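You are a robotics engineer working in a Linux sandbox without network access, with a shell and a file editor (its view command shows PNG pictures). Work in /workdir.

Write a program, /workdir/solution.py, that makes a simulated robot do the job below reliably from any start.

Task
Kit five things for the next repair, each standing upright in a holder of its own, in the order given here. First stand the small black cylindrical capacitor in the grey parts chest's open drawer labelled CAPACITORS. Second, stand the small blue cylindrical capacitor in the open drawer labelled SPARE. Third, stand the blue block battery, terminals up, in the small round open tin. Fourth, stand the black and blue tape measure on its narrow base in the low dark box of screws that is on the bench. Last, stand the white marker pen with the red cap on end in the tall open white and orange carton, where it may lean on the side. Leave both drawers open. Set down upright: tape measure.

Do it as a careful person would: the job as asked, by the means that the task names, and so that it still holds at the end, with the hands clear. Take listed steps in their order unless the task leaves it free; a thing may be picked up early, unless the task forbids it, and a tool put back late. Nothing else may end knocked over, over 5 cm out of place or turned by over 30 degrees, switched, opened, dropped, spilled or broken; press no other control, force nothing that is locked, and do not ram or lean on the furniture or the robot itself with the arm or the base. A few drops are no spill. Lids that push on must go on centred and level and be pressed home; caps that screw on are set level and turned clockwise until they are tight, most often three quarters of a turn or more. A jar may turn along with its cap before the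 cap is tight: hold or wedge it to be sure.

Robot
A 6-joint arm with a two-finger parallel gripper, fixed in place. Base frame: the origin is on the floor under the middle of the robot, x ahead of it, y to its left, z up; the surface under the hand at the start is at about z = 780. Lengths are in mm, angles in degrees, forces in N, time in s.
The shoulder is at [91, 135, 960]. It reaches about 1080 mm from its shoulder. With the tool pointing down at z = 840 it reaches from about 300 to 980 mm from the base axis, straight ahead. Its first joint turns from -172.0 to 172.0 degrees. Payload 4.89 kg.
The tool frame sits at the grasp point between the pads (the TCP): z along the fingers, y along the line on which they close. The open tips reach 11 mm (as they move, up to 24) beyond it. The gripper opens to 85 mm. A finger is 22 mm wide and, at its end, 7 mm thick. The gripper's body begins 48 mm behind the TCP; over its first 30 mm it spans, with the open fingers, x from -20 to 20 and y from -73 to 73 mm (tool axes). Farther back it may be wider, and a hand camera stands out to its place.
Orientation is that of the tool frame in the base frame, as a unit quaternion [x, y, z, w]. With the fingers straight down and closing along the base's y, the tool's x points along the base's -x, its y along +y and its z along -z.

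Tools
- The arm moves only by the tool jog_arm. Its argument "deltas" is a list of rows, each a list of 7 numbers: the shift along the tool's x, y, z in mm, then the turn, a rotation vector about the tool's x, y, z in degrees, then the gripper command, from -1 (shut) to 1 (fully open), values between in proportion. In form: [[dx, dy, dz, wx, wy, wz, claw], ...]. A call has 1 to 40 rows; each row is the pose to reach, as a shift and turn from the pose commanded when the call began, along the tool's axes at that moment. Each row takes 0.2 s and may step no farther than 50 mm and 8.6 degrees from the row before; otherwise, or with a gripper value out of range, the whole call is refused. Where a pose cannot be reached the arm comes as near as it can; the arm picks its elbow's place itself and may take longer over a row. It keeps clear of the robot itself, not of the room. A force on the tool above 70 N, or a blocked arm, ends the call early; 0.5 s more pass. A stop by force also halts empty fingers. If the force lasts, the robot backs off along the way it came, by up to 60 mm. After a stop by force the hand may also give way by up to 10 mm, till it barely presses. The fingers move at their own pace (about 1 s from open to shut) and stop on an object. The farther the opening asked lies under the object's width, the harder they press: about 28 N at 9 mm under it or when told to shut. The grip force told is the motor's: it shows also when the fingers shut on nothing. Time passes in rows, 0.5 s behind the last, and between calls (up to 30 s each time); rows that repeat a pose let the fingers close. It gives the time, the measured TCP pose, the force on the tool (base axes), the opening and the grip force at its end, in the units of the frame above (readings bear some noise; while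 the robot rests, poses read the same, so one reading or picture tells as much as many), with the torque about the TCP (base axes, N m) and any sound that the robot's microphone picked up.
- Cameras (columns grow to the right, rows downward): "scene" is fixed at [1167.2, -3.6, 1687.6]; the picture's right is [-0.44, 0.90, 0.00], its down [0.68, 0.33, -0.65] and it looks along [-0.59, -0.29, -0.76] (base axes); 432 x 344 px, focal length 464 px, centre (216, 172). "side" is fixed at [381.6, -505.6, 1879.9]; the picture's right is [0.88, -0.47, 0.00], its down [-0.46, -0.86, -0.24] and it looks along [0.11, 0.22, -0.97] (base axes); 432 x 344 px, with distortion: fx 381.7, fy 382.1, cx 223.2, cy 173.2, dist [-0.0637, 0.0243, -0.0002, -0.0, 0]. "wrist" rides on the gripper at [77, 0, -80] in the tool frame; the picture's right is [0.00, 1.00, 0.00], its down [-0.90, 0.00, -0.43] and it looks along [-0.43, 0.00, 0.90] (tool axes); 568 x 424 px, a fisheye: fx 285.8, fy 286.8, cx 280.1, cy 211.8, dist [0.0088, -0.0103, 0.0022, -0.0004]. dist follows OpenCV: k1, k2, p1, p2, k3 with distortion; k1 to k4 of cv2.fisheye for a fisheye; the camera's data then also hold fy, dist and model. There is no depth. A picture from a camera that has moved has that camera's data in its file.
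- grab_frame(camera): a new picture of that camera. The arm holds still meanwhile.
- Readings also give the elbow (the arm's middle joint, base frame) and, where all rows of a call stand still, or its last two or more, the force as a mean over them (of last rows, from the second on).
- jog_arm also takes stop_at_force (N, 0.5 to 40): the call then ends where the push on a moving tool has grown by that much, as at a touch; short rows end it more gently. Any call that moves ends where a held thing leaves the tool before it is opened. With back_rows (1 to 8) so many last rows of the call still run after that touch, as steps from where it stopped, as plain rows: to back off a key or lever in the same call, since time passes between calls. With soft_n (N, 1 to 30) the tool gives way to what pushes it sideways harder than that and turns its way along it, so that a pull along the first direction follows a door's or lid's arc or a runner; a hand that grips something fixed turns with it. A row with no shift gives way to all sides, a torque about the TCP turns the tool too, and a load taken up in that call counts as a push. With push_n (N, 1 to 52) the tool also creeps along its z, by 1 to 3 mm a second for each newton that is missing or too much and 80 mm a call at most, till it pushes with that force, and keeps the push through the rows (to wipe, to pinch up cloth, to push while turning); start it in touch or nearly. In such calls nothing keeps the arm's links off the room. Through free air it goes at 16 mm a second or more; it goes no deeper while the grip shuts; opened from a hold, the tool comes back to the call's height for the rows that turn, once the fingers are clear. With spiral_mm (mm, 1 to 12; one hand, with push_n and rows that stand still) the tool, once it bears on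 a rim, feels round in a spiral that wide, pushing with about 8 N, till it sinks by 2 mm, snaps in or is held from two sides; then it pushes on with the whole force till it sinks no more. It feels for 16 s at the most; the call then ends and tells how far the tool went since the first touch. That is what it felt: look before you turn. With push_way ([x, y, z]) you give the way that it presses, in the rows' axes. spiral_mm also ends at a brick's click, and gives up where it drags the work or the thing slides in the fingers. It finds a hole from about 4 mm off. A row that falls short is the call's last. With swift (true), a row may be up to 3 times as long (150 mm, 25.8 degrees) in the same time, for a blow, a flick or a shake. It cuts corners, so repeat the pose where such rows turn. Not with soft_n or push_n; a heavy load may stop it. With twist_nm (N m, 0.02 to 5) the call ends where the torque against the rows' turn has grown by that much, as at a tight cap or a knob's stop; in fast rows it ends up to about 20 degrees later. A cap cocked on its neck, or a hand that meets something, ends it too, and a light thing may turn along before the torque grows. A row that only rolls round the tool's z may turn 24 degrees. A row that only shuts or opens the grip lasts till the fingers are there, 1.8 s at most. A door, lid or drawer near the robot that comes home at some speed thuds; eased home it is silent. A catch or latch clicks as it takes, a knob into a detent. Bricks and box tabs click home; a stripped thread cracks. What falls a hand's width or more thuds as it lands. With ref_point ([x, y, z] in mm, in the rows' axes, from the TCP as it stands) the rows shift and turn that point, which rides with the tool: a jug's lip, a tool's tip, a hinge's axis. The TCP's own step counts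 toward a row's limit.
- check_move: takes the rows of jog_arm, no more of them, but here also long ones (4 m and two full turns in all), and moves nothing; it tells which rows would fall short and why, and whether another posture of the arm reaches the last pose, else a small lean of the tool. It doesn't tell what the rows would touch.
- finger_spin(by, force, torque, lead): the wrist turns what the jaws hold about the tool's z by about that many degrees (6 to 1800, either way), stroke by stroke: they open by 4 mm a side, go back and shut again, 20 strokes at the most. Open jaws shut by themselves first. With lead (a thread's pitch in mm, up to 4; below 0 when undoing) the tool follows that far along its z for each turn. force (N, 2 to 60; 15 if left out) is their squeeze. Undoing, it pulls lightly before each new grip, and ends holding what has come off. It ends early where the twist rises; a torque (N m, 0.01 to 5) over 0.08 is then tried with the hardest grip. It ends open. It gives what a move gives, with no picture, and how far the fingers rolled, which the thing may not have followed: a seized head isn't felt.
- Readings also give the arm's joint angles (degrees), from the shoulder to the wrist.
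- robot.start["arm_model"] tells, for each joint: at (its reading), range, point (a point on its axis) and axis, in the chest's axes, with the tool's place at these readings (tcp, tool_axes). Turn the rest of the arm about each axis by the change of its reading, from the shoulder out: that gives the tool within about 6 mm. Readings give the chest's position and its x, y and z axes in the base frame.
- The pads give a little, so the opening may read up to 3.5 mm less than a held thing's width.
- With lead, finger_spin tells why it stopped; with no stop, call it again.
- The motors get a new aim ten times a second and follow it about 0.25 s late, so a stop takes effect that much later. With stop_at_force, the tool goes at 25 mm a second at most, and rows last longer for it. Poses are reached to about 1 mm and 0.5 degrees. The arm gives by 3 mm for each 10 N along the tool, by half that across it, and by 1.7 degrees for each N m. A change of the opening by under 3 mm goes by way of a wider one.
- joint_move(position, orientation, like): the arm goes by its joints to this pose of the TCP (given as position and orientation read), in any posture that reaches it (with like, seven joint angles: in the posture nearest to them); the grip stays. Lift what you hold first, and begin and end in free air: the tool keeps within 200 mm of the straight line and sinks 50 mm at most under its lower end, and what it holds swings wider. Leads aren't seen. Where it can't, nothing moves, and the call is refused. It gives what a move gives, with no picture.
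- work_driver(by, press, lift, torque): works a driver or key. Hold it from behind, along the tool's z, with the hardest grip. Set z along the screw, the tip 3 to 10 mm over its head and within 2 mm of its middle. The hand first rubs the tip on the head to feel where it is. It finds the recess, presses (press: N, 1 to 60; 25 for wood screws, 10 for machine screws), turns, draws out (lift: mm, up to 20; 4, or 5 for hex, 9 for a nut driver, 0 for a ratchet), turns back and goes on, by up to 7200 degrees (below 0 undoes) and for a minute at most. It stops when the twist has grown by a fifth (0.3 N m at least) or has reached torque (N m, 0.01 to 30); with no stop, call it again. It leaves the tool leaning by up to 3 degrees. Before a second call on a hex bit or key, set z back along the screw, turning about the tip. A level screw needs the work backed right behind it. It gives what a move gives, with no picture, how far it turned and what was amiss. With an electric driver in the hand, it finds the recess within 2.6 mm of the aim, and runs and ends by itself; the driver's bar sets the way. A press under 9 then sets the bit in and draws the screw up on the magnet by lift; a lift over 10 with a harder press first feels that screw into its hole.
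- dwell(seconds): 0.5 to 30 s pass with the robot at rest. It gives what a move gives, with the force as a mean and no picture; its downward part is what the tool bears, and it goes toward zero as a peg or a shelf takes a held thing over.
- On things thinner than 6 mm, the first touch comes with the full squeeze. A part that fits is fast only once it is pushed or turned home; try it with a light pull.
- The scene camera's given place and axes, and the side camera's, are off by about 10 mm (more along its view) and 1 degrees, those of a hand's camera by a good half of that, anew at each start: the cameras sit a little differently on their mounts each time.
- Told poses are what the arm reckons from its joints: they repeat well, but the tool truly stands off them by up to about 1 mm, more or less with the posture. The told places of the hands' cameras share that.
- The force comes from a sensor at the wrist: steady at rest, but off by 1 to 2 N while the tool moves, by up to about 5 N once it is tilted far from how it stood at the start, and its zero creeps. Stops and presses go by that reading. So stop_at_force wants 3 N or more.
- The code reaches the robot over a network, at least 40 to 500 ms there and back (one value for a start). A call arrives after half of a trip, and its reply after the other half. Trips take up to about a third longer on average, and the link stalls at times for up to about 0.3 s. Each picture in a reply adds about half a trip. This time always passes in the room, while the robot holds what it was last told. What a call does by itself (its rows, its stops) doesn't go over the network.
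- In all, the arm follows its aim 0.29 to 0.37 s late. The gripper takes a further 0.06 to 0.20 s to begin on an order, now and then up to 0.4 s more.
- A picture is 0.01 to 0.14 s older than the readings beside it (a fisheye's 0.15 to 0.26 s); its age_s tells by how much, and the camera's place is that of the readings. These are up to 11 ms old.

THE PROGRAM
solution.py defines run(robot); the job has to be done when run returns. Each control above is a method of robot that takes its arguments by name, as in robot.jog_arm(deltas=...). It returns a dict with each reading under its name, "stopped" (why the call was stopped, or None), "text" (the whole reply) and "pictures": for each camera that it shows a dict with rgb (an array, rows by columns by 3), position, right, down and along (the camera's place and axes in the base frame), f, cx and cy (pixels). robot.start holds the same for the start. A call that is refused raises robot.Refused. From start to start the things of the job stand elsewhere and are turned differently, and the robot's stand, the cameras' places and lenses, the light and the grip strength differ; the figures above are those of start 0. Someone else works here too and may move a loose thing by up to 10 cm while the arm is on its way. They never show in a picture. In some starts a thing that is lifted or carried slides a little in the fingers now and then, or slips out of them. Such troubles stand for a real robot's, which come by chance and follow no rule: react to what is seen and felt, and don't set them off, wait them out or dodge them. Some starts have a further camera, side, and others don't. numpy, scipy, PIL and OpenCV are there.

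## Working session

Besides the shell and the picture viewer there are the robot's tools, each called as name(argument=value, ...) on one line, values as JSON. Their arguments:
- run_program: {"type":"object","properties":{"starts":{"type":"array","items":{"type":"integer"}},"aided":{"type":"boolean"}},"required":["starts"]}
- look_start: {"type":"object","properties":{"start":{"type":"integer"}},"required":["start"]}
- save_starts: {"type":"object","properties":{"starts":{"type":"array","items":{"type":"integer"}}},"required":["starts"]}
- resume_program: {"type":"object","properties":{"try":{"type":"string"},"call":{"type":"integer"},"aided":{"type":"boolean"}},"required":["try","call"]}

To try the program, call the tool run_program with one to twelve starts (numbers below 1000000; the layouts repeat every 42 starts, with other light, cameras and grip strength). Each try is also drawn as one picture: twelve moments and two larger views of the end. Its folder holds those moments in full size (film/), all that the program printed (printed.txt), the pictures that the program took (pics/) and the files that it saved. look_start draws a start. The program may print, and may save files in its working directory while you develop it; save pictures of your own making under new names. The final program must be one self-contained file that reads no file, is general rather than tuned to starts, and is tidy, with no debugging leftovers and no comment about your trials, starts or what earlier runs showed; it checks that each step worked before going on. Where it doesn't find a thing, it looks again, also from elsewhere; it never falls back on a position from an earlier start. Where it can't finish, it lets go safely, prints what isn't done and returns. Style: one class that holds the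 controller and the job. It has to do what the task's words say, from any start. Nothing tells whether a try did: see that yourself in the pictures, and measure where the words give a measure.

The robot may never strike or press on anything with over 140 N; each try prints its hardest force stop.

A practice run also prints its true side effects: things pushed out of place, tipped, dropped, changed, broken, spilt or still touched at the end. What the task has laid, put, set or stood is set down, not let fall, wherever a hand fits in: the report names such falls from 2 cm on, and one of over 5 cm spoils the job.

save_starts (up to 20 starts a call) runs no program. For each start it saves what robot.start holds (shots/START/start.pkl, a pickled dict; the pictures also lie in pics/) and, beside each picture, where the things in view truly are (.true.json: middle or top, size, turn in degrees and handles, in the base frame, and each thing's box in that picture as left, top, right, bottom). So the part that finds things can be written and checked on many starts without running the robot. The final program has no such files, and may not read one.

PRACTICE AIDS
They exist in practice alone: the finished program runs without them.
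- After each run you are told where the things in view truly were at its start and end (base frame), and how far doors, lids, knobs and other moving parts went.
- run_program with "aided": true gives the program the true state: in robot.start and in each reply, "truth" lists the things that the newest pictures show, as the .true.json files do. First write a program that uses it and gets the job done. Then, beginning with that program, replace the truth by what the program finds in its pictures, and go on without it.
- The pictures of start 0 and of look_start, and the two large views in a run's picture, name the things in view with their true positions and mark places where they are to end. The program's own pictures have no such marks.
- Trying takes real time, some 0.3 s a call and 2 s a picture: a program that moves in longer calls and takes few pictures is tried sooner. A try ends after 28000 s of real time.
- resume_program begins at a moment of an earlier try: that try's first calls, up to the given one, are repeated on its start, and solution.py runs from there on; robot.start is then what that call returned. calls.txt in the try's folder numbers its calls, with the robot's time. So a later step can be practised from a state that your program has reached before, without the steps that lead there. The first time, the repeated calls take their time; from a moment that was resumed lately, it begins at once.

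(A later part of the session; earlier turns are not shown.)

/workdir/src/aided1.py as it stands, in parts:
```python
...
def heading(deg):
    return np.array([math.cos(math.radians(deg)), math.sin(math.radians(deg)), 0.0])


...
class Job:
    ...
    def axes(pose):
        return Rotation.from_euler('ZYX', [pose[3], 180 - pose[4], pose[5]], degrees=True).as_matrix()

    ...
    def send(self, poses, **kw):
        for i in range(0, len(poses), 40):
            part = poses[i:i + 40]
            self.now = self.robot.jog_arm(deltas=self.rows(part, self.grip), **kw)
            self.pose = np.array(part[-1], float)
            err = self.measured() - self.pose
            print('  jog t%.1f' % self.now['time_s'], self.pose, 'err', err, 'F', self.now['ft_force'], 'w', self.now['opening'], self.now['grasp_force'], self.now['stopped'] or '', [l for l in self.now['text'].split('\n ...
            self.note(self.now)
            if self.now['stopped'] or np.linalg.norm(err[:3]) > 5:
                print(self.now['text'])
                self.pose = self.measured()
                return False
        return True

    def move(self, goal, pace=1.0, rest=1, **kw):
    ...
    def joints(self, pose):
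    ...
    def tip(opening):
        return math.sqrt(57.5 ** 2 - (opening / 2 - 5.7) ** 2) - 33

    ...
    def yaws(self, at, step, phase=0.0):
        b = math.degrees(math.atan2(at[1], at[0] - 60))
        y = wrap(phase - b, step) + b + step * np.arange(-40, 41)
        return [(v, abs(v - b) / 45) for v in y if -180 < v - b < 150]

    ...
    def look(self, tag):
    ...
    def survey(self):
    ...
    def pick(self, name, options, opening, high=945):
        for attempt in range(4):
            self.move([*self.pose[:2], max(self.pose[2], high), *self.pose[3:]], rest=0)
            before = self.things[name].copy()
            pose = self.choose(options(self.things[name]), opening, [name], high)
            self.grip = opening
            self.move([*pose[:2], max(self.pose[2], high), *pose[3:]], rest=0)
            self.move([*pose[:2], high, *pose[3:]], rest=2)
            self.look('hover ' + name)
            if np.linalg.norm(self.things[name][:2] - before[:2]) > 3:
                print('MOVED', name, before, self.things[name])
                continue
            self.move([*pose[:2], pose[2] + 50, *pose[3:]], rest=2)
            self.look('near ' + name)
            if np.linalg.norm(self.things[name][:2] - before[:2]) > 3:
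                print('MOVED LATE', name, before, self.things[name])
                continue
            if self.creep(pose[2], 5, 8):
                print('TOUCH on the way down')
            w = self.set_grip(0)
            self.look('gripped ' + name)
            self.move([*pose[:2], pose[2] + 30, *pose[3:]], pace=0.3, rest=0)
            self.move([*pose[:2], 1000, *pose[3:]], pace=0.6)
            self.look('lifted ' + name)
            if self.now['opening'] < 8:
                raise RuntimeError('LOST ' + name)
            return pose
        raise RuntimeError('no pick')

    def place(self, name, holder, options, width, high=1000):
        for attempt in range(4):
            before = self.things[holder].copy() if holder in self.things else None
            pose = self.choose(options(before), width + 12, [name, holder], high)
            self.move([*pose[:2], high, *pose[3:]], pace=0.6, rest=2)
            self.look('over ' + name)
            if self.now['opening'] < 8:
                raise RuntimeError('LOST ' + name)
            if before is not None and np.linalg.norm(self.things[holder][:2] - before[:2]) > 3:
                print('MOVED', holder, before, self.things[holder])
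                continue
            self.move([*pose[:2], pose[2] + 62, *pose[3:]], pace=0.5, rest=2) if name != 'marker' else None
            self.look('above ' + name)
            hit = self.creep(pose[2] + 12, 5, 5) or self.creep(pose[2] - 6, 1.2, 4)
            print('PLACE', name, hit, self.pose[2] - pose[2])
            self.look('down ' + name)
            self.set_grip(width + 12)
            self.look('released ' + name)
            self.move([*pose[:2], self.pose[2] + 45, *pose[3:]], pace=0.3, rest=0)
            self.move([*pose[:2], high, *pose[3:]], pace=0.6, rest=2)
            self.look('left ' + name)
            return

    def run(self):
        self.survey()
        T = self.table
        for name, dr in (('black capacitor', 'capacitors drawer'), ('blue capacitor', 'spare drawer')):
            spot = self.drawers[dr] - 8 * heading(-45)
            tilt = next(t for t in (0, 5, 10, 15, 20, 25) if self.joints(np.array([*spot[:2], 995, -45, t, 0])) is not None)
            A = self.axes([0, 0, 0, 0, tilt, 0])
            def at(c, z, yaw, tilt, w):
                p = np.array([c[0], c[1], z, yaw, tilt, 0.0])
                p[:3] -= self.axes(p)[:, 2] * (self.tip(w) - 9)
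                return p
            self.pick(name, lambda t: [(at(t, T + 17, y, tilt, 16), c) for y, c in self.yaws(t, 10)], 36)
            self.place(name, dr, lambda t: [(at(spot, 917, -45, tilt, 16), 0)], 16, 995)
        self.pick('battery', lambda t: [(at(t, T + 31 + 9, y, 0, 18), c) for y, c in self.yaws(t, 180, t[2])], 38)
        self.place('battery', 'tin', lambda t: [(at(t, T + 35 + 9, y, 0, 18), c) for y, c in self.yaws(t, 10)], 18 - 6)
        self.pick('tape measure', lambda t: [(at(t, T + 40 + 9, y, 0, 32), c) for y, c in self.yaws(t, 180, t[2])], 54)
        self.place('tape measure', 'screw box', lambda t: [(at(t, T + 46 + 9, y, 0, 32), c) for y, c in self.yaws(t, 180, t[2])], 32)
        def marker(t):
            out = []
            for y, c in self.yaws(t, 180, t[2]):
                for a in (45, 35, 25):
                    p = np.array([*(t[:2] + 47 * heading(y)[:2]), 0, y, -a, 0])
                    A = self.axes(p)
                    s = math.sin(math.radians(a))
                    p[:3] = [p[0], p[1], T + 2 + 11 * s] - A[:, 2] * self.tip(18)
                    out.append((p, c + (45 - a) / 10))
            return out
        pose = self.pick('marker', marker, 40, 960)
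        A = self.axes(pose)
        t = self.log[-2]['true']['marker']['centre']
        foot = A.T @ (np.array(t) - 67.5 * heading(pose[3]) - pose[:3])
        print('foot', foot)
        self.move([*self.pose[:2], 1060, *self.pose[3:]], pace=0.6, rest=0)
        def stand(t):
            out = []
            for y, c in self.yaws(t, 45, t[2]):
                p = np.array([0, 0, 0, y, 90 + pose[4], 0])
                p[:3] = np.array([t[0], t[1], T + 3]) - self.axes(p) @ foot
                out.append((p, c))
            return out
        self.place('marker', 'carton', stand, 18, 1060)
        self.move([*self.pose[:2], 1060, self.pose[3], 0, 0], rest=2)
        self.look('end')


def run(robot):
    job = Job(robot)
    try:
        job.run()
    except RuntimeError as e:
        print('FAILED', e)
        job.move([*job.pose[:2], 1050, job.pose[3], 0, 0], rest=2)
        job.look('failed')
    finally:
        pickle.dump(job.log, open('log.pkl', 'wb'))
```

View /workdir/runs/004_start1/film.png

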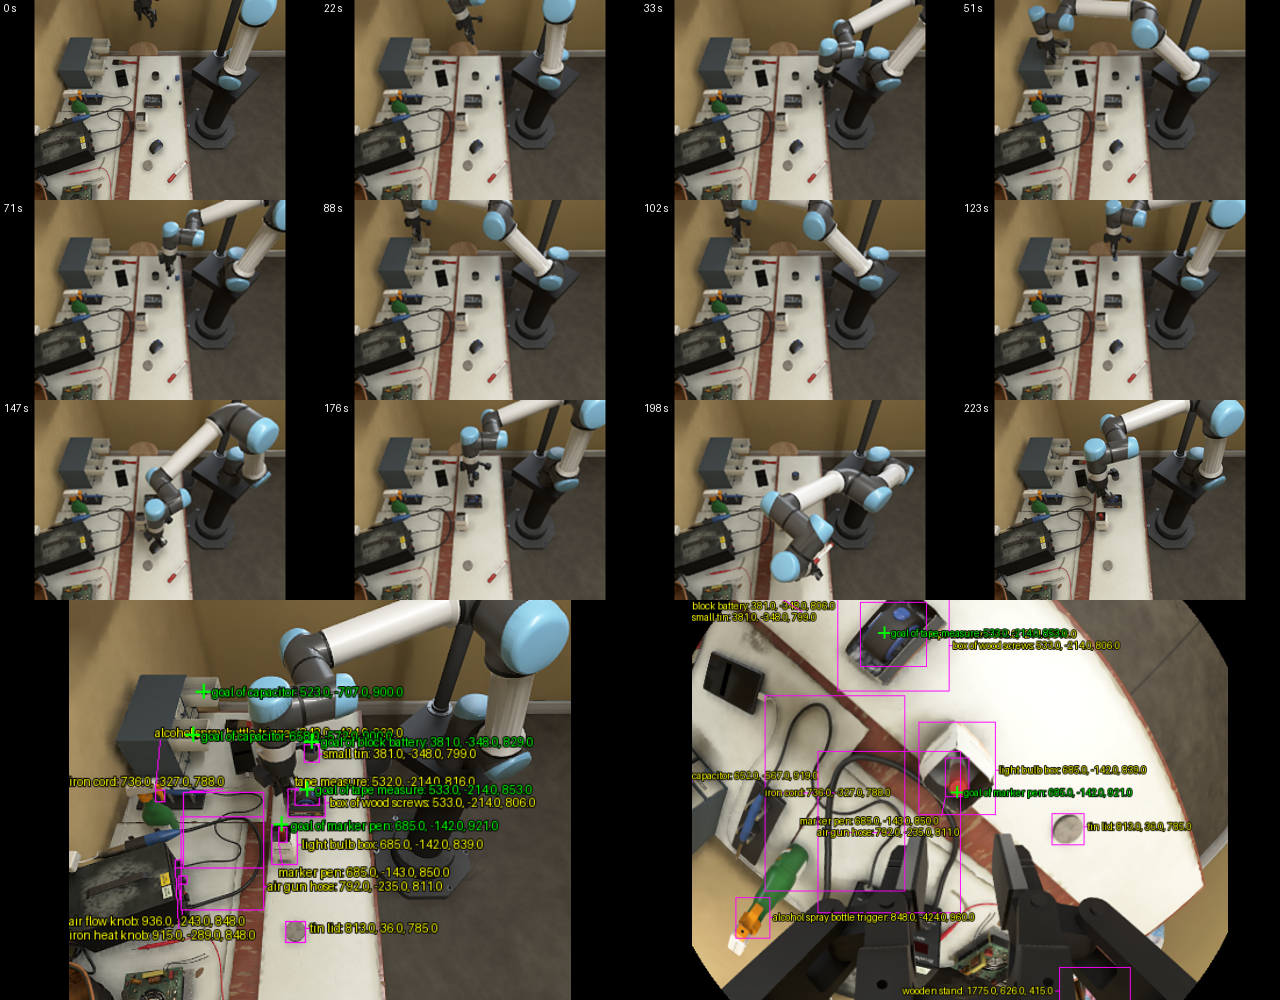

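```bash
cd /workdir; python3 - <<'E'
s=open('src/aided1.py').read()
old=s[s.index("    def run(self):"):s.index("def run(robot):")]
new='''    def run(self):
        self.survey()
        T = self.table
        def at(c, z, yaw, tilt, w):
            p = np.array([c[0], c[1], z, yaw, tilt, 0.0])
            p[:3] -= self.axes(p)[:, 2] * (self.tip(w) - 9)
            return p
        def cap(name, dr):
            spot = self.drawers[dr] - 8 * heading(-45)
            tilt = next(t for t in (0, 5, 10, 15, 20, 25) if self.joints(np.array([*spot[:2], 995, -45, t, 0])) is not None)
            self.pick(name, lambda t: [(at(t, T + 14 + tilt / 5, y, tilt, 16), c) for y, c in self.yaws(t, 10)], 36)
            self.place(name, dr, lambda t: [(at(spot, 915 + tilt / 5, -45, tilt, 16), 0)], 16, 995)
        def battery():
            self.pick('battery', lambda t: [(at(t, T + 31 + 9, y, 0, 18), c) for y, c in self.yaws(t, 180, t[2])], 38)
            self.place('battery', 'tin', lambda t: [(at(t, T + 33 + 9, y, 0, 18), c) for y, c in self.yaws(t, 10)], 18 - 6)
        def tape():
            self.pick('tape measure', lambda t: [(at(t, T + 32 + 9, y, 0, 32), c) for y, c in self.yaws(t, 180, t[2])], 54)
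            self.place('tape measure', 'screw box', lambda t: [(at(t, T + 35 + 9, y, 0, 32), c) for y, c in self.yaws(t, 180, t[2])], 32 - 4)
        def marker(t):
            out = []
            for y, c in self.yaws(t, 180, t[2]):
                for a in (45, 35, 25):
                    p = np.array([*(t[:2] + 48 * heading(y)[:2]), 0, y, -a, 0])
                    A = self.axes(p)
                    s = math.sin(math.radians(a))
                    p[:3] = [p[0], p[1], T + 2 + 11 * s] - A[:, 2] * self.tip(18)
                    out.append((p, c + (45 - a) / 5))
            return out
        def pen():
            pose = self.pick('marker', marker, 40, 960)
            A = self.axes(pose)
            t = self.log[-2]['true']['marker']['centre']
            foot = A.T @ (np.array(t) - 67.5 * heading(pose[3]) - pose[:3])
            print('foot', foot)
            def stand(t):
                out = []
                for y, c in self.yaws(t, 90, t[2] + 45):
                    p = np.array([0, 0, 0, y, 90 + pose[4], 0])
                    p[:3] = np.array([t[0], t[1], T + 3]) - self.axes(p) @ foot
                    out.append((p, c))
                return out
            self.place('marker', 'carton', stand, 18, 1060)
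        for f, a in ((cap, ('black capacitor', 'capacitors drawer')), (cap, ('blue capacitor', 'spare drawer')), (battery, ()), (tape, ()), (pen, ())):
            try:
                f(*a)
            except RuntimeError as e:
                print('FAILED', e)
                self.move([*self.pose[:2], max(self.pose[2], 1000), *self.pose[3:]], rest=2)
                self.look('failed')
                if 'LOST' in str(e):
                    c = np.array(self.true[str(e)[5:]]['centre'])
                    for dy, tl in ((-50, -10), (40, -10)):
                        self.grip = 85
                        self.move([c[0], c[1], 1000, -45 + dy, tl, 0], rest=2)
                        self.look('search')
        self.move([*self.pose[:2], 1060, self.pose[3], 0, 0], rest=2)
        self.look('end')


'''
s=s.replace(old,new)
s=s.replace("                print(self.now['text'])\n","")
s=s.replace("self.move([*pose[:2], pose[2] + 62, *pose[3:]], pace=0.5, rest=2) if name != 'marker' else None","self.move([*pose[:2], pose[2] + 62, *pose[3:]], pace=0.5, rest=2) if name != 'marker' else None\n            if self.now['opening'] < 8: raise RuntimeError('LOST ' + name)")
s=s.replace("""            self.move([*pose[:2], 1000, *pose[3:]], pace=0.6)
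""","""            if self.now['opening'] > 12: self.move([*pose[:2], 1000, *pose[3:]], pace=0.6)
""").replace("self.now['opening'] < 8","self.now['opening'] < 12")
s=s.replace("        pickle.dump(job.log, open('log.pkl', 'wb'))","        pickle.dump(job.log, open('log.pkl', 'wb'))\n        print('.' * 2500)")
open('src/aided1.py','w').write(s)
E
cp src/aided1.py solution.py
```

```text
(no output)
```

run_program(starts=[2,3,4,6,7,8,9,10], aided=true)

```text
start 2: the program ran to its end; ended at 215 s after 141 calls; force stops 0; side effects: none; picture: runs/005_start2/film.png
truly, at the start (base frame, mm): capacitor middle [587.0, -172.0, 798.0], turned -59.0 degrees; capacitors drawer top [764.0, -537.0, 900.0], turned -135.0 degrees; capacitor middle [348.0, -276.0, 798.0], turned 178.0 degrees; spare drawer top [629.0, -672.0, 900.0], turned -135.0 degrees; block battery middle [632.0, -52.0, 804.0], turned 13.0 degrees; small tin middle [465.0, -412.0, 799.0], turned 170.0 degrees; tape measure middle [405.0, -178.0, 813.0], turned 23.0 degrees; box of wood screws middle [508.0, -259.0, 806.0], turned 51.0 degrees; marker pen middle [743.0, 152.0, 789.0], turned -106.0 degrees; light bulb box middle [682.0, -146.0, 839.0], turned -116.0 degrees; wooden stand middle [1882.0, 661.0, 415.0], turned -76.0 degrees
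truly, at the end (base frame, mm): capacitor middle [758.0, -532.0, 919.0], turned -150.0 degrees; capacitors drawer top [764.0, -537.0, 900.0], turned -135.0 degrees; capacitor middle [623.0, -666.0, 919.0], turned -179.0 degrees; spare drawer top [629.0, -672.0, 900.0], turned -135.0 degrees; block battery middle [465.0, -415.0, 806.0], turned -50.0 degrees; small tin middle [465.0, -412.0, 799.0], turned 170.0 degrees; tape measure middle [509.0, -259.0, 816.0], turned 51.0 degrees; box of wood screws middle [508.0, -259.0, 806.0], turned 51.0 degrees; marker pen middle [742.0, 154.0, 789.0], turned -106.0 degrees; light bulb box middle [682.0, -146.0, 839.0], turned -116.0 degrees; wooden stand middle [1882.0, 661.0, 415.0], turned -76.0 degrees; tin lid middle [919.0, 71.0, 785.0], turned -135.0 degrees
truly, parts that move: air heat knob turns from 0 (shut) to 270 (open) degrees: 0 at the start, 0 to 0 on the way, 0 at the end; air flow knob turns from 0 (shut) to 270 (open) degrees: 135 at the start, 135 to 135 on the way, 135 at the end; alcohol spray bottle trigger turns from 0 (shut) to 20 (open) degrees: -0 at the start, -0 to -0 on the way, -0 at the end; iron heat knob turns from 0 (shut) to 270 (open) degrees: 0 at the start, 0 to 0 on the way, 0 at the end; right bench drawer slides from 0 (shut) to 300 (open) mm: 0 at the start, 0 to 0 on the way, 0 at the end; capacitors drawer slides from 0 (shut) to 105 (open) mm: 105 at the start, 105 to 105 on the way, 105 at the end; spare drawer slides from 0 (shut) to 105 (open) mm: 105 at the start, 105 to 105 on the way, 105 at the end; cells drawer slides from 0 (shut) to 105 (open) mm: 0 at the start, 0 to 0 on the way, 0 at the end
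................................................................................................................................................................................................................................................................................................................................................................................................................................................................................................................................................................................................................................................................................................................................................................................................................................................................................................................................................................................................................................................................................................................................................................................................................................................................................................................................................................................................................................................................................................................................................................................................................................................................................................................................................................................................................................................................................................................................................................................................................................................................................................................................................................................................................................................................................................................................................................................................................................................................................................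...................................................................................................

start 3: the program ran to its end; ended at 175 s after 117 calls; force stops 0; side effects: block battery tipped; picture: runs/005_start3/film.png
truly, at the start (base frame, mm): capacitor middle [312.0, -337.0, 798.0], turned 166.0 degrees; capacitors drawer top [693.0, -537.0, 900.0], turned -135.0 degrees; capacitor middle [378.0, -495.0, 798.0], turned -1.0 degrees; spare drawer top [559.0, -672.0, 900.0], turned -135.0 degrees; block battery middle [465.0, -195.0, 804.0], turned -52.0 degrees; small tin middle [288.0, -223.0, 799.0], turned 117.0 degrees; tape measure middle [360.0, -173.0, 813.0], turned 68.0 degrees; box of wood screws middle [374.0, -395.0, 806.0], turned -134.0 degrees; marker pen middle [777.0, 220.0, 789.0], turned -6.0 degrees; light bulb box middle [615.0, -76.0, 839.0], turned 170.0 degrees; wooden stand middle [1811.0, 661.0, 415.0], turned -76.0 degrees; capacitors drawer middle [704.0, -548.0, 913.0], slid to 105.0 (shut 0.0, open 105.0); mobile phone middle [576.0, -470.0, 784.0], turned 150.0 degrees; spare drawer middle [569.0, -683.0, 913.0], slid to 105.0 (shut 0.0, open 105.0); paint brush middle [481.0, -551.0, 787.0], turned -47.0 degrees; charging plug middle [616.0, -401.0, 784.0], turned 150.0 degrees
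truly, at the end (base frame, mm): capacitor middle [687.0, -531.0, 919.0], turned -173.0 degrees; capacitors drawer top [693.0, -537.0, 900.0], turned -135.0 degrees; capacitor middle [554.0, -666.0, 919.0], turned -5.0 degrees; spare drawer top [559.0, -672.0, 900.0], turned -135.0 degrees; block battery middle [453.0, -171.0, 793.0], turned 117.0 degrees; small tin middle [288.0, -223.0, 799.0], turned 117.0 degrees; tape measure middle [374.0, -395.0, 816.0], turned 46.0 degrees; box of wood screws middle [374.0, -395.0, 806.0], turned -134.0 degrees; marker pen middle [777.0, 220.0, 789.0], turned -6.0 degrees; light bulb box middle [615.0, -76.0, 839.0], turned 170.0 degrees; paint brush middle [481.0, -551.0, 787.0], turned -47.0 degrees; mobile phone middle [576.0, -470.0, 784.0], turned 150.0 degrees; charging plug middle [616.0, -401.0, 784.0], turned 150.0 degrees; spare drawer middle [569.0, -683.0, 913.0], slid to 105.0 (shut 0.0, open 105.0); capacitors drawer middle [704.0, -548.0, 913.0], slid to 105.0 (shut 0.0, open 105.0); right bench drawer middle [499.0, -252.0, 666.0], slid to 0.0 (shut 0.0, open 300.0)
truly, parts that move: capacitors drawer slides from 0 (shut) to 105 (open) mm: 105 at the start, 104.9 to 105 on the way, 105 at the end; spare drawer slides from 0 (shut) to 105 (open) mm: 105 at the start, 105 to 105 on the way, 105 at the end; air heat knob turns from 0 (shut) to 270 (open) degrees: 0 at the start, 0 to 0 on the way, 0 at the end; air flow knob turns from 0 (shut) to 270 (open) degrees: 135 at the start, 135 to 135 on the way, 135 at the end; iron heat knob turns from 0 (shut) to 270 (open) degrees: 0 at the start, 0 to 0 on the way, 0 at the end; alcohol spray bottle trigger turns from 0 (shut) to 20 (open) degrees: -0 at the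 start, -0 to -0 on the way, -0 at the end; right bench drawer slides from 0 (shut) to 300 (open) mm: 0 at the start, 0 to 0 on the way, 0 at the end; cells drawer slides from 0 (shut) to 105 (open) mm: 0 at the start, 0 to 0 on the way, 0 at the end
.....................................................................................................................................................................................................................................................................................................................................................................................................................................................................................................................................................................................................................................................................................................................................................................................................................................................................................................................................................................................................................................................................................................................................................................................................................................................................................................................................................................................................................................................................................................................................................................................................................................................................................................................................................................................................................................................................................................................................................................................................................................................................................................................................................................................................................................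..............................................................................................................................................................................................................................................................................................................................................................

start 4: the program ran to its end; ended at 176 s after 129 calls; force stops 0; side effects: screw box was pushed out of place; tape measure is still touched; screw box is still touched; picture: runs/005_start4/film.png
truly, at the start (base frame, mm): capacitor middle [286.0, -263.0, 798.0], turned -67.0 degrees; capacitors drawer top [693.0, -537.0, 900.0], turned -135.0 degrees; capacitor middle [286.0, -390.0, 798.0], turned 90.0 degrees; spare drawer top [559.0, -672.0, 900.0], turned -135.0 degrees; block battery middle [465.0, -289.0, 804.0], turned -118.0 degrees; small tin middle [306.0, -450.0, 799.0], turned 153.0 degrees; tape measure middle [394.0, -126.0, 813.0], turned 151.0 degrees; box of wood screws middle [534.0, -333.0, 806.0], turned -152.0 degrees; marker pen middle [747.0, 210.0, 789.0], turned -157.0 degrees; light bulb box middle [651.0, -186.0, 839.0], turned -160.0 degrees; wooden stand middle [1811.0, 661.0, 415.0], turned -76.0 degrees; paint brush middle [476.0, -556.0, 787.0], turned -47.0 degrees
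truly, at the end (base frame, mm): capacitor middle [687.0, -531.0, 919.0], turned -62.0 degrees; capacitors drawer top [693.0, -537.0, 900.0], turned -135.0 degrees; capacitor middle [553.0, -667.0, 919.0], turned 105.0 degrees; spare drawer top [559.0, -672.0, 900.0], turned -135.0 degrees; block battery middle [306.0, -450.0, 806.0], turned -60.0 degrees; small tin middle [306.0, -450.0, 799.0], turned 153.0 degrees; tape measure middle [535.0, -332.0, 1034.0], turned -152.0 degrees; box of wood screws middle [533.0, -333.0, 1024.0], turned -152.0 degrees; marker pen middle [747.0, 210.0, 789.0], turned -157.0 degrees; light bulb box middle [651.0, -186.0, 839.0], turned -160.0 degrees; mobile phone middle [576.0, -470.0, 784.0], turned 150.0 degrees; capacitors drawer middle [704.0, -548.0, 913.0], slid to 105.0 (shut 0.0, open 105.0); paint brush middle [476.0, -556.0, 787.0], turned -47.0 degrees; iron cord middle [772.0, -292.0, 788.0]; alcohol spray bottle trigger middle [883.0, -388.0, 960.0], turned to -0.0 degrees (shut 0.0, open 20.0); spare drawer middle [569.0, -683.0, 913.0], slid to 105.0 (shut 0.0, open 105.0)
truly, parts that move: air heat knob turns from 0 (shut) to 270 (open) degrees: 0 at the start, 0 to 0 on the way, 0 at the end; air flow knob turns from 0 (shut) to 270 (open) degrees: 135 at the start, 135 to 135 on the way, 135 at the end; iron heat knob turns from 0 (shut) to 270 (open) degrees: 0 at the start, 0 to 0 on the way, 0 at the end; alcohol spray bottle trigger turns from 0 (shut) to 20 (open) degrees: -0 at the start, -0 to -0 on the way, -0 at the end; capacitors drawer slides from 0 (shut) to 105 (open) mm: 105 at the start, 105 to 105 on the way, 105 at the end; spare drawer slides from 0 (shut) to 105 (open) mm: 105 at the start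, 105 to 105 on the way, 105 at the end; cells drawer slides from 0 (shut) to 105 (open) mm: 0 at the start, 0 to 0 on the way, 0 at the end; resistors drawer slides from 0 (shut) to 105 (open) mm: 0 at the start, 0 to 0 on the way, 0 at the end
..........................................................................................................................................................................................................................................................................................................................................................................................................................................................................................................................................................................................................................................................................................................................................................................................................................................................................................................................................................................................................................................................................................................................................................................................................................................................................................................................................................................................................................................................................................................................................................................................................................................................................................................................................................................................................................................................................................................................................................................................................................................................................................................................................................................................................................................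.........................................................................................................................................................................................................................................................................................................................................................

start 6: the program ran to its end; ended at 201 s after 148 calls; force stops 0; side effects: screw box was pushed out of place; tape measure is still touched; picture: runs/005_start6/film.png
truly, at the start (base frame, mm): capacitor middle [561.0, -48.0, 798.0], turned 67.0 degrees; capacitors drawer top [764.0, -537.0, 900.0], turned -135.0 degrees; capacitor middle [395.0, -453.0, 798.0], turned 137.0 degrees; spare drawer top [629.0, -672.0, 900.0], turned -135.0 degrees; block battery middle [649.0, -80.0, 804.0], turned 136.0 degrees; small tin middle [518.0, -273.0, 799.0], turned 173.0 degrees; tape measure middle [448.0, -128.0, 813.0], turned 27.0 degrees; box of wood screws middle [598.0, -173.0, 806.0], turned -110.0 degrees; marker pen middle [747.0, 68.0, 789.0], turned 22.0 degrees; light bulb box middle [810.0, -77.0, 839.0], turned 160.0 degrees; wooden stand middle [1882.0, 661.0, 415.0], turned -76.0 degrees
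truly, at the end (base frame, mm): capacitor middle [758.0, -532.0, 919.0], turned 32.0 degrees; capacitors drawer top [764.0, -537.0, 900.0], turned -135.0 degrees; capacitor middle [623.0, -666.0, 919.0], turned 142.0 degrees; spare drawer top [629.0, -672.0, 900.0], turned -135.0 degrees; block battery middle [518.0, -274.0, 806.0], turned 150.0 degrees; small tin middle [517.0, -273.0, 799.0], turned 173.0 degrees; tape measure middle [795.0, -85.0, 1037.0], turned 25.0 degrees; box of wood screws middle [795.0, 67.0, 815.0], turned -152.0 degrees; marker pen middle [738.0, 77.0, 788.0], turned 29.0 degrees; light bulb box middle [810.0, -77.0, 839.0], turned 160.0 degrees; air gun hose middle [898.0, -200.0, 811.0]; tin lid middle [919.0, 71.0, 785.0], turned -135.0 degrees; iron cord middle [843.0, -292.0, 788.0]; air flow knob middle [1042.0, -208.0, 848.0], turned to 135.0 degrees (shut 0.0, open 270.0); air heat knob middle [1063.0, -163.0, 848.0], turned to 0.0 degrees (shut 0.0, open 270.0); iron heat knob middle [1021.0, -254.0, 848.0], turned to 0.0 degrees (shut 0.0, open 270.0)
truly, parts that move: air heat knob turns from 0 (shut) to 270 (open) degrees: 0 at the start, 0 to 0 on the way, 0 at the end; air flow knob turns from 0 (shut) to 270 (open) degrees: 135 at the start, 135 to 135 on the way, 135 at the end; alcohol spray bottle trigger turns from 0 (shut) to 20 (open) degrees: -0 at the start, -0 to -0 on the way, -0 at the end; iron heat knob turns from 0 (shut) to 270 (open) degrees: 0 at the start, 0 to 0 on the way, 0 at the end; capacitors drawer slides from 0 (shut) to 105 (open) mm: 105 at the start, 104.9 to 105 on the way, 104.9 at the end; spare drawer slides from 0 (shut) to 105 (open) mm: 105 at the start, 104.9 to 105 on the way, 105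 at the end; cells drawer slides from 0 (shut) to 105 (open) mm: 0 at the start, 0 to 0 on the way, 0 at the end; resistors drawer slides from 0 (shut) to 105 (open) mm: 0 at the start, 0 to 0 on the way, 0 at the end
......................................................................................................................................................................................................................................................................................................................................................................................................................................................................................................................................................................................................................................................................................................................................................................................................................................................................................................................................................................................................................................................................................................................................................................................................................................................................................................................................................................................................................................................................................................................................................................................................................................................................................................................................................................................................................................................................................................................................................................................................................................................................................................................................................................................................................................................................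.............................................................................................................................................................................................................................................................................................................................

start 7: the program ran to its end; ended at 247 s after 150 calls; force stops 0; side effects: screw box tipped; tape measure tipped; screw box was pushed out of place; tape measure was dropped, not set down; screw box was dropped, not set down; picture: runs/005_start7/film.png
truly, at the start (base frame, mm): capacitor middle [414.0, -148.0, 798.0], turned 103.0 degrees; capacitors drawer top [693.0, -537.0, 900.0], turned -135.0 degrees; capacitor middle [388.0, -169.0, 798.0], turned -125.0 degrees; spare drawer top [559.0, -672.0, 900.0], turned -135.0 degrees; block battery middle [555.0, -163.0, 804.0], turned -32.0 degrees; small tin middle [225.0, -349.0, 799.0], turned -158.0 degrees; tape measure middle [495.0, -74.0, 813.0], turned -123.0 degrees; box of wood screws middle [486.0, -227.0, 806.0], turned 45.0 degrees; marker pen middle [774.0, 219.0, 789.0], turned 82.0 degrees; light bulb box middle [687.0, -158.0, 839.0], turned 150.0 degrees; wooden stand middle [1811.0, 661.0, 415.0], turned -76.0 degrees
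truly, at the end (base frame, mm): capacitor middle [687.0, -532.0, 919.0], turned 30.0 degrees; capacitors drawer top [693.0, -537.0, 900.0], turned -135.0 degrees; capacitor middle [553.0, -667.0, 919.0], turned -141.0 degrees; spare drawer top [559.0, -672.0, 900.0], turned -135.0 degrees; block battery middle [278.0, -318.0, 804.0], turned -56.0 degrees; small tin middle [225.0, -349.0, 799.0], turned -158.0 degrees; tape measure middle [528.0, 456.0, 18.0], turned 142.0 degrees; box of wood screws middle [525.0, 385.0, 36.0], turned -8.0 degrees; marker pen middle [687.0, -158.0, 850.0], turned 74.0 degrees; light bulb box middle [687.0, -158.0, 839.0], turned 150.0 degrees; wooden stand middle [1811.0, 661.0, 415.0], turned -76.0 degrees; air gun hose middle [828.0, -200.0, 811.0]; iron cord middle [772.0, -292.0, 788.0]; alcohol spray bottle trigger middle [883.0, -388.0, 960.0], turned to -0.0 degrees (shut 0.0, open 20.0); iron heat knob middle [950.0, -254.0, 848.0], turned to 0.0 degrees (shut 0.0, open 270.0); charging plug middle [616.0, -401.0, 784.0], turned 150.0 degrees
truly, parts that move: air heat knob turns from 0 (shut) to 270 (open) degrees: 0 at the start, 0 to 0 on the way, 0 at the end; air flow knob turns from 0 (shut) to 270 (open) degrees: 135 at the start, 135 to 135 on the way, 135 at the end; iron heat knob turns from 0 (shut) to 270 (open) degrees: 0 at the start, 0 to 0 on the way, 0 at the end; alcohol spray bottle trigger turns from 0 (shut) to 20 (open) degrees: -0 at the start, -0 to -0 on the way, -0 at the end; right bench drawer slides from 0 (shut) to 300 (open) mm: 0 at the start, 0 to 0 on the way, 0 at the end; capacitors drawer slides from 0 (shut) to 105 (open) mm: 105 at the start, 105 to 105 on the way, 105 at the end;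 spare drawer slides from 0 (shut) to 105 (open) mm: 105 at the start, 104.9 to 105 on the way, 104.9 at the end; cells drawer slides from 0 (shut) to 105 (open) mm: 0 at the start, 0 to 0 on the way, 0 at the end
..........................................................................................................................................................................................................................................................................................................................................................................................................................................................................................................................................................................................................................................................................................................................................................................................................................................................................................................................................................................................................................................................................................................................................................................................................................................................................................................................................................................................................................................................................................................................................................................................................................................................................................................................................................................................................................................................................................................................................................................................................................................................................................................................................................................................................................................................................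.........................................................................................................................................................................................................................................................................................................................

start 8: the program ran to its end; ended at 241 s after 148 calls; force stops 0; side effects: screw box tipped; tape measure tipped; screw box was pushed out of place; picture: runs/005_start8/film.png
truly, at the start (base frame, mm): capacitor middle [374.0, -423.0, 798.0], turned 144.0 degrees; capacitors drawer top [729.0, -572.0, 900.0], turned -135.0 degrees; capacitor middle [434.0, -312.0, 798.0], turned 133.0 degrees; spare drawer top [594.0, -707.0, 900.0], turned -135.0 degrees; block battery middle [469.0, -128.0, 804.0], turned 108.0 degrees; small tin middle [450.0, -374.0, 799.0], turned -58.0 degrees; tape measure middle [537.0, -96.0, 813.0], turned -173.0 degrees; box of wood screws middle [523.0, -257.0, 806.0], turned 19.0 degrees; marker pen middle [746.0, -36.0, 789.0], turned 22.0 degrees; light bulb box middle [646.0, -136.0, 839.0], turned -51.0 degrees; wooden stand middle [1846.0, 626.0, 415.0], turned -76.0 degrees; paint brush middle [441.0, -575.0, 787.0], turned -47.0 degrees; mobile phone middle [612.0, -505.0, 784.0], turned 150.0 degrees; charging plug middle [652.0, -436.0, 784.0], turned 150.0 degrees
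truly, at the end (base frame, mm): capacitor middle [723.0, -566.0, 919.0], turned 149.0 degrees; capacitors drawer top [729.0, -572.0, 900.0], turned -135.0 degrees; capacitor middle [590.0, -701.0, 919.0], turned -151.0 degrees; spare drawer top [594.0, -707.0, 900.0], turned -135.0 degrees; block battery middle [450.0, -375.0, 806.0], turned 140.0 degrees; small tin middle [451.0, -374.0, 799.0], turned -59.0 degrees; tape measure middle [517.0, -287.0, 814.0], turned 71.0 degrees; box of wood screws middle [568.0, -176.0, 836.0], turned -103.0 degrees; marker pen middle [662.0, -119.0, 850.0], turned -85.0 degrees; light bulb box middle [662.0, -118.0, 839.0], turned -44.0 degrees; air gun hose middle [863.0, -235.0, 811.0]; tin lid middle [884.0, 36.0, 785.0], turned -135.0 degrees; iron cord middle [807.0, -327.0, 788.0]; alcohol spray bottle trigger middle [919.0, -424.0, 960.0], turned to -0.0 degrees (shut 0.0, open 20.0); air flow knob middle [1007.0, -243.0, 848.0], turned to 135.0 degrees (shut 0.0, open 270.0); iron heat knob middle [986.0, -289.0, 848.0], turned to 0.0 degrees (shut 0.0, open 270.0)
truly, parts that move: air heat knob turns from 0 (shut) to 270 (open) degrees: 0 at the start, 0 to 0 on the way, 0 at the end; air flow knob turns from 0 (shut) to 270 (open) degrees: 135 at the start, 135 to 135 on the way, 135 at the end; iron heat knob turns from 0 (shut) to 270 (open) degrees: 0 at the start, 0 to 0 on the way, 0 at the end; alcohol spray bottle trigger turns from 0 (shut) to 20 (open) degrees: -0 at the start, -0 to -0 on the way, -0 at the end; right bench drawer slides from 0 (shut) to 300 (open) mm: 0 at the start, 0 to 0 on the way, 0 at the end; capacitors drawer slides from 0 (shut) to 105 (open) mm: 105 at the start, 104.9 to 105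 on the way, 104.9 at the end; spare drawer slides from 0 (shut) to 105 (open) mm: 105 at the start, 105 to 105 on the way, 105 at the end; cells drawer slides from 0 (shut) to 105 (open) mm: 0 at the start, 0 to 0 on the way, 0 at the end
................................................................................................................................................................................................................................................................................................................................................................................................................................................................................................................................................................................................................................................................................................................................................................................................................................................................................................................................................................................................................................................................................................................................................................................................................................................................................................................................................................................................................................................................................................................................................................................................................................................................................................................................................................................................................................................................................................................................................................................................................................................................................................................................................................................................................................................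...................................................................................................................................................................................................................................................................................................................................................

start 9: the program ran to its end; ended at 243 s after 157 calls; force stops 0; side effects: screw box was pushed out of place; tape measure is still touched; picture: runs/005_start9/film.png
truly, at the start (base frame, mm): capacitor middle [444.0, -140.0, 798.0], turned -119.0 degrees; capacitors drawer top [729.0, -572.0, 900.0], turned -135.0 degrees; capacitor middle [434.0, -317.0, 798.0], turned -85.0 degrees; spare drawer top [594.0, -707.0, 900.0], turned -135.0 degrees; block battery middle [547.0, -369.0, 804.0], turned 44.0 degrees; small tin middle [369.0, -270.0, 799.0], turned -84.0 degrees; tape measure middle [618.0, 0.0, 813.0], turned -43.0 degrees; box of wood screws middle [603.0, -294.0, 806.0], turned 116.0 degrees; marker pen middle [557.0, -139.0, 789.0], turned 81.0 degrees; light bulb box middle [812.0, -35.0, 839.0], turned 138.0 degrees; wooden stand middle [1846.0, 626.0, 415.0], turned -76.0 degrees
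truly, at the end (base frame, mm): capacitor middle [723.0, -566.0, 919.0], turned -144.0 degrees; capacitors drawer top [729.0, -572.0, 900.0], turned -135.0 degrees; spare drawer top [594.0, -707.0, 900.0], turned -135.0 degrees; block battery middle [371.0, -267.0, 806.0], turned -40.0 degrees; small tin middle [370.0, -269.0, 799.0], turned -84.0 degrees; tape measure middle [794.0, -35.0, 1039.0], turned 3.0 degrees; box of wood screws middle [568.0, -166.0, 814.0], turned 78.0 degrees; marker pen middle [540.0, -113.0, 789.0], turned 81.0 degrees; light bulb box middle [812.0, -35.0, 839.0], turned 138.0 degrees; wooden stand middle [1846.0, 626.0, 415.0], turned -76.0 degrees; tin lid middle [884.0, 36.0, 785.0], turned -135.0 degrees; air gun hose middle [863.0, -235.0, 811.0]; air heat knob middle [1027.0, -198.0, 848.0], turned to 0.0 degrees (shut 0.0, open 270.0); air flow knob middle [1007.0, -243.0, 848.0], turned to 135.0 degrees (shut 0.0, open 270.0); iron heat knob middle [986.0, -289.0, 848.0], turned to 0.0 degrees (shut 0.0, open 270.0); air switch middle [1023.0, -229.0, 809.0], turned to -12.0 degrees (shut -12.0, open 12.0)
truly, parts that move: air heat knob turns from 0 (shut) to 270 (open) degrees: 0 at the start, 0 to 0 on the way, 0 at the end; air flow knob turns from 0 (shut) to 270 (open) degrees: 135 at the start, 135 to 135 on the way, 135 at the end; iron heat knob turns from 0 (shut) to 270 (open) degrees: 0 at the start, 0 to 0 on the way, 0 at the end; alcohol spray bottle trigger turns from 0 (shut) to 20 (open) degrees: -0 at the start, -0 to -0 on the way, -0 at the end; capacitors drawer slides from 0 (shut) to 105 (open) mm: 105 at the start, 105 to 105 on the way, 105 at the end; spare drawer slides from 0 (shut) to 105 (open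) mm: 105 at the start, 105 to 105 on the way, 105 at the end; cells drawer slides from 0 (shut) to 105 (open) mm: 0 at the start, 0 to 0 on the way, 0 at the end; diodes drawer slides from 0 (shut) to 105 (open) mm: 0 at the start, 0 to 0 on the way, 0 at the end
.......................................................................................................................................................................................................................................................................................................................................................................................................................................................................................................................................................................................................................................................................................................................................................................................................................................................................................................................................................................................................................................................................................................................................................................................................................................................................................................................................................................................................................................................................................................................................................................................................................................................................................................................................................................................................................................................................................................................................................................................................................................................................................................................................................................................................................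............................................................................................................................................................................................................................................................................................................................................................................

start 10: the program ran to its end; ended at 224 s after 161 calls; force stops 0; side effects: capacitor tipped; screw box was pushed out of place; screw box was dropped, not set down; picture: runs/005_start10/film.png
truly, at the start (base frame, mm): capacitor middle [389.0, -260.0, 798.0], turned 41.0 degrees; capacitors drawer top [764.0, -537.0, 900.0], turned -135.0 degrees; capacitor middle [423.0, -206.0, 798.0], turned 161.0 degrees; spare drawer top [629.0, -672.0, 900.0], turned -135.0 degrees; block battery middle [623.0, 32.0, 804.0], turned 17.0 degrees; small tin middle [543.0, -355.0, 799.0], turned -2.0 degrees; tape measure middle [522.0, -76.0, 813.0], turned -74.0 degrees; box of wood screws middle [589.0, -235.0, 806.0], turned 107.0 degrees; marker pen middle [769.0, 144.0, 789.0], turned 162.0 degrees; light bulb box middle [627.0, -113.0, 839.0], turned 25.0 degrees; wooden stand middle [1882.0, 661.0, 415.0], turned -76.0 degrees; paint brush middle [475.0, -539.0, 787.0], turned -47.0 degrees
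truly, at the end (base frame, mm): capacitor middle [759.0, -533.0, 919.0], turned 30.0 degrees; capacitors drawer top [764.0, -537.0, 900.0], turned -135.0 degrees; capacitor middle [462.0, -272.0, 788.0], turned 153.0 degrees; spare drawer top [629.0, -672.0, 900.0], turned -135.0 degrees; block battery middle [541.0, -354.0, 806.0], turned -40.0 degrees; small tin middle [543.0, -355.0, 799.0], turned -2.0 degrees; tape measure middle [848.0, 109.0, 816.0], turned -6.0 degrees; box of wood screws middle [837.0, 121.0, 806.0], turned 166.0 degrees; marker pen middle [626.0, -61.0, 790.0], turned 179.0 degrees; light bulb box middle [622.0, -114.0, 839.0], turned 29.0 degrees; wooden stand middle [1882.0, 661.0, 415.0], turned -76.0 degrees; air gun hose middle [898.0, -200.0, 811.0]; iron cord middle [843.0, -292.0, 788.0]; charging plug middle [687.0, -401.0, 784.0], turned 150.0 degrees; tin lid middle [919.0, 71.0, 785.0], turned -135.0 degrees
truly, parts that move: air heat knob turns from 0 (shut) to 270 (open) degrees: 0 at the start, 0 to 0 on the way, 0 at the end; air flow knob turns from 0 (shut) to 270 (open) degrees: 135 at the start, 135 to 135 on the way, 135 at the end; alcohol spray bottle trigger turns from 0 (shut) to 20 (open) degrees: -0 at the start, -0 to -0 on the way, -0 at the end; iron heat knob turns from 0 (shut) to 270 (open) degrees: 0 at the start, 0 to 0 on the way, 0 at the end; capacitors drawer slides from 0 (shut) to 105 (open) mm: 105 at the start, 104.7 to 105 on the way, 104.7 at the end; spare drawer slides from 0 (shut) to 105 (open) mm: 105 at the start, 105 to 105 on the way, 105 at the end; cells drawer slides from 0 (shut) to 105 (open) mm: 0 at the start, 0 to 0 on the way, 0 at the end; right bench drawer slides from 0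 (shut) to 300 (open) mm: 0 at the start, 0 to 0 on the way, 0 at the end
......................................................................................................................................................................................................................................................................................................................................................................................................................................................................................................................................................................................................................................................................................................................................................................................................................................................................................................................................................................................................................................................................................................................................................................................................................................................................................................................................................................................................................................................................................................................................................................................................................................................................................................................................................................................................................................................................................................................................................................................................................................................................................................................................................................................................................................................................................................................................................................................................................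.............................................................................................................................................................................
```

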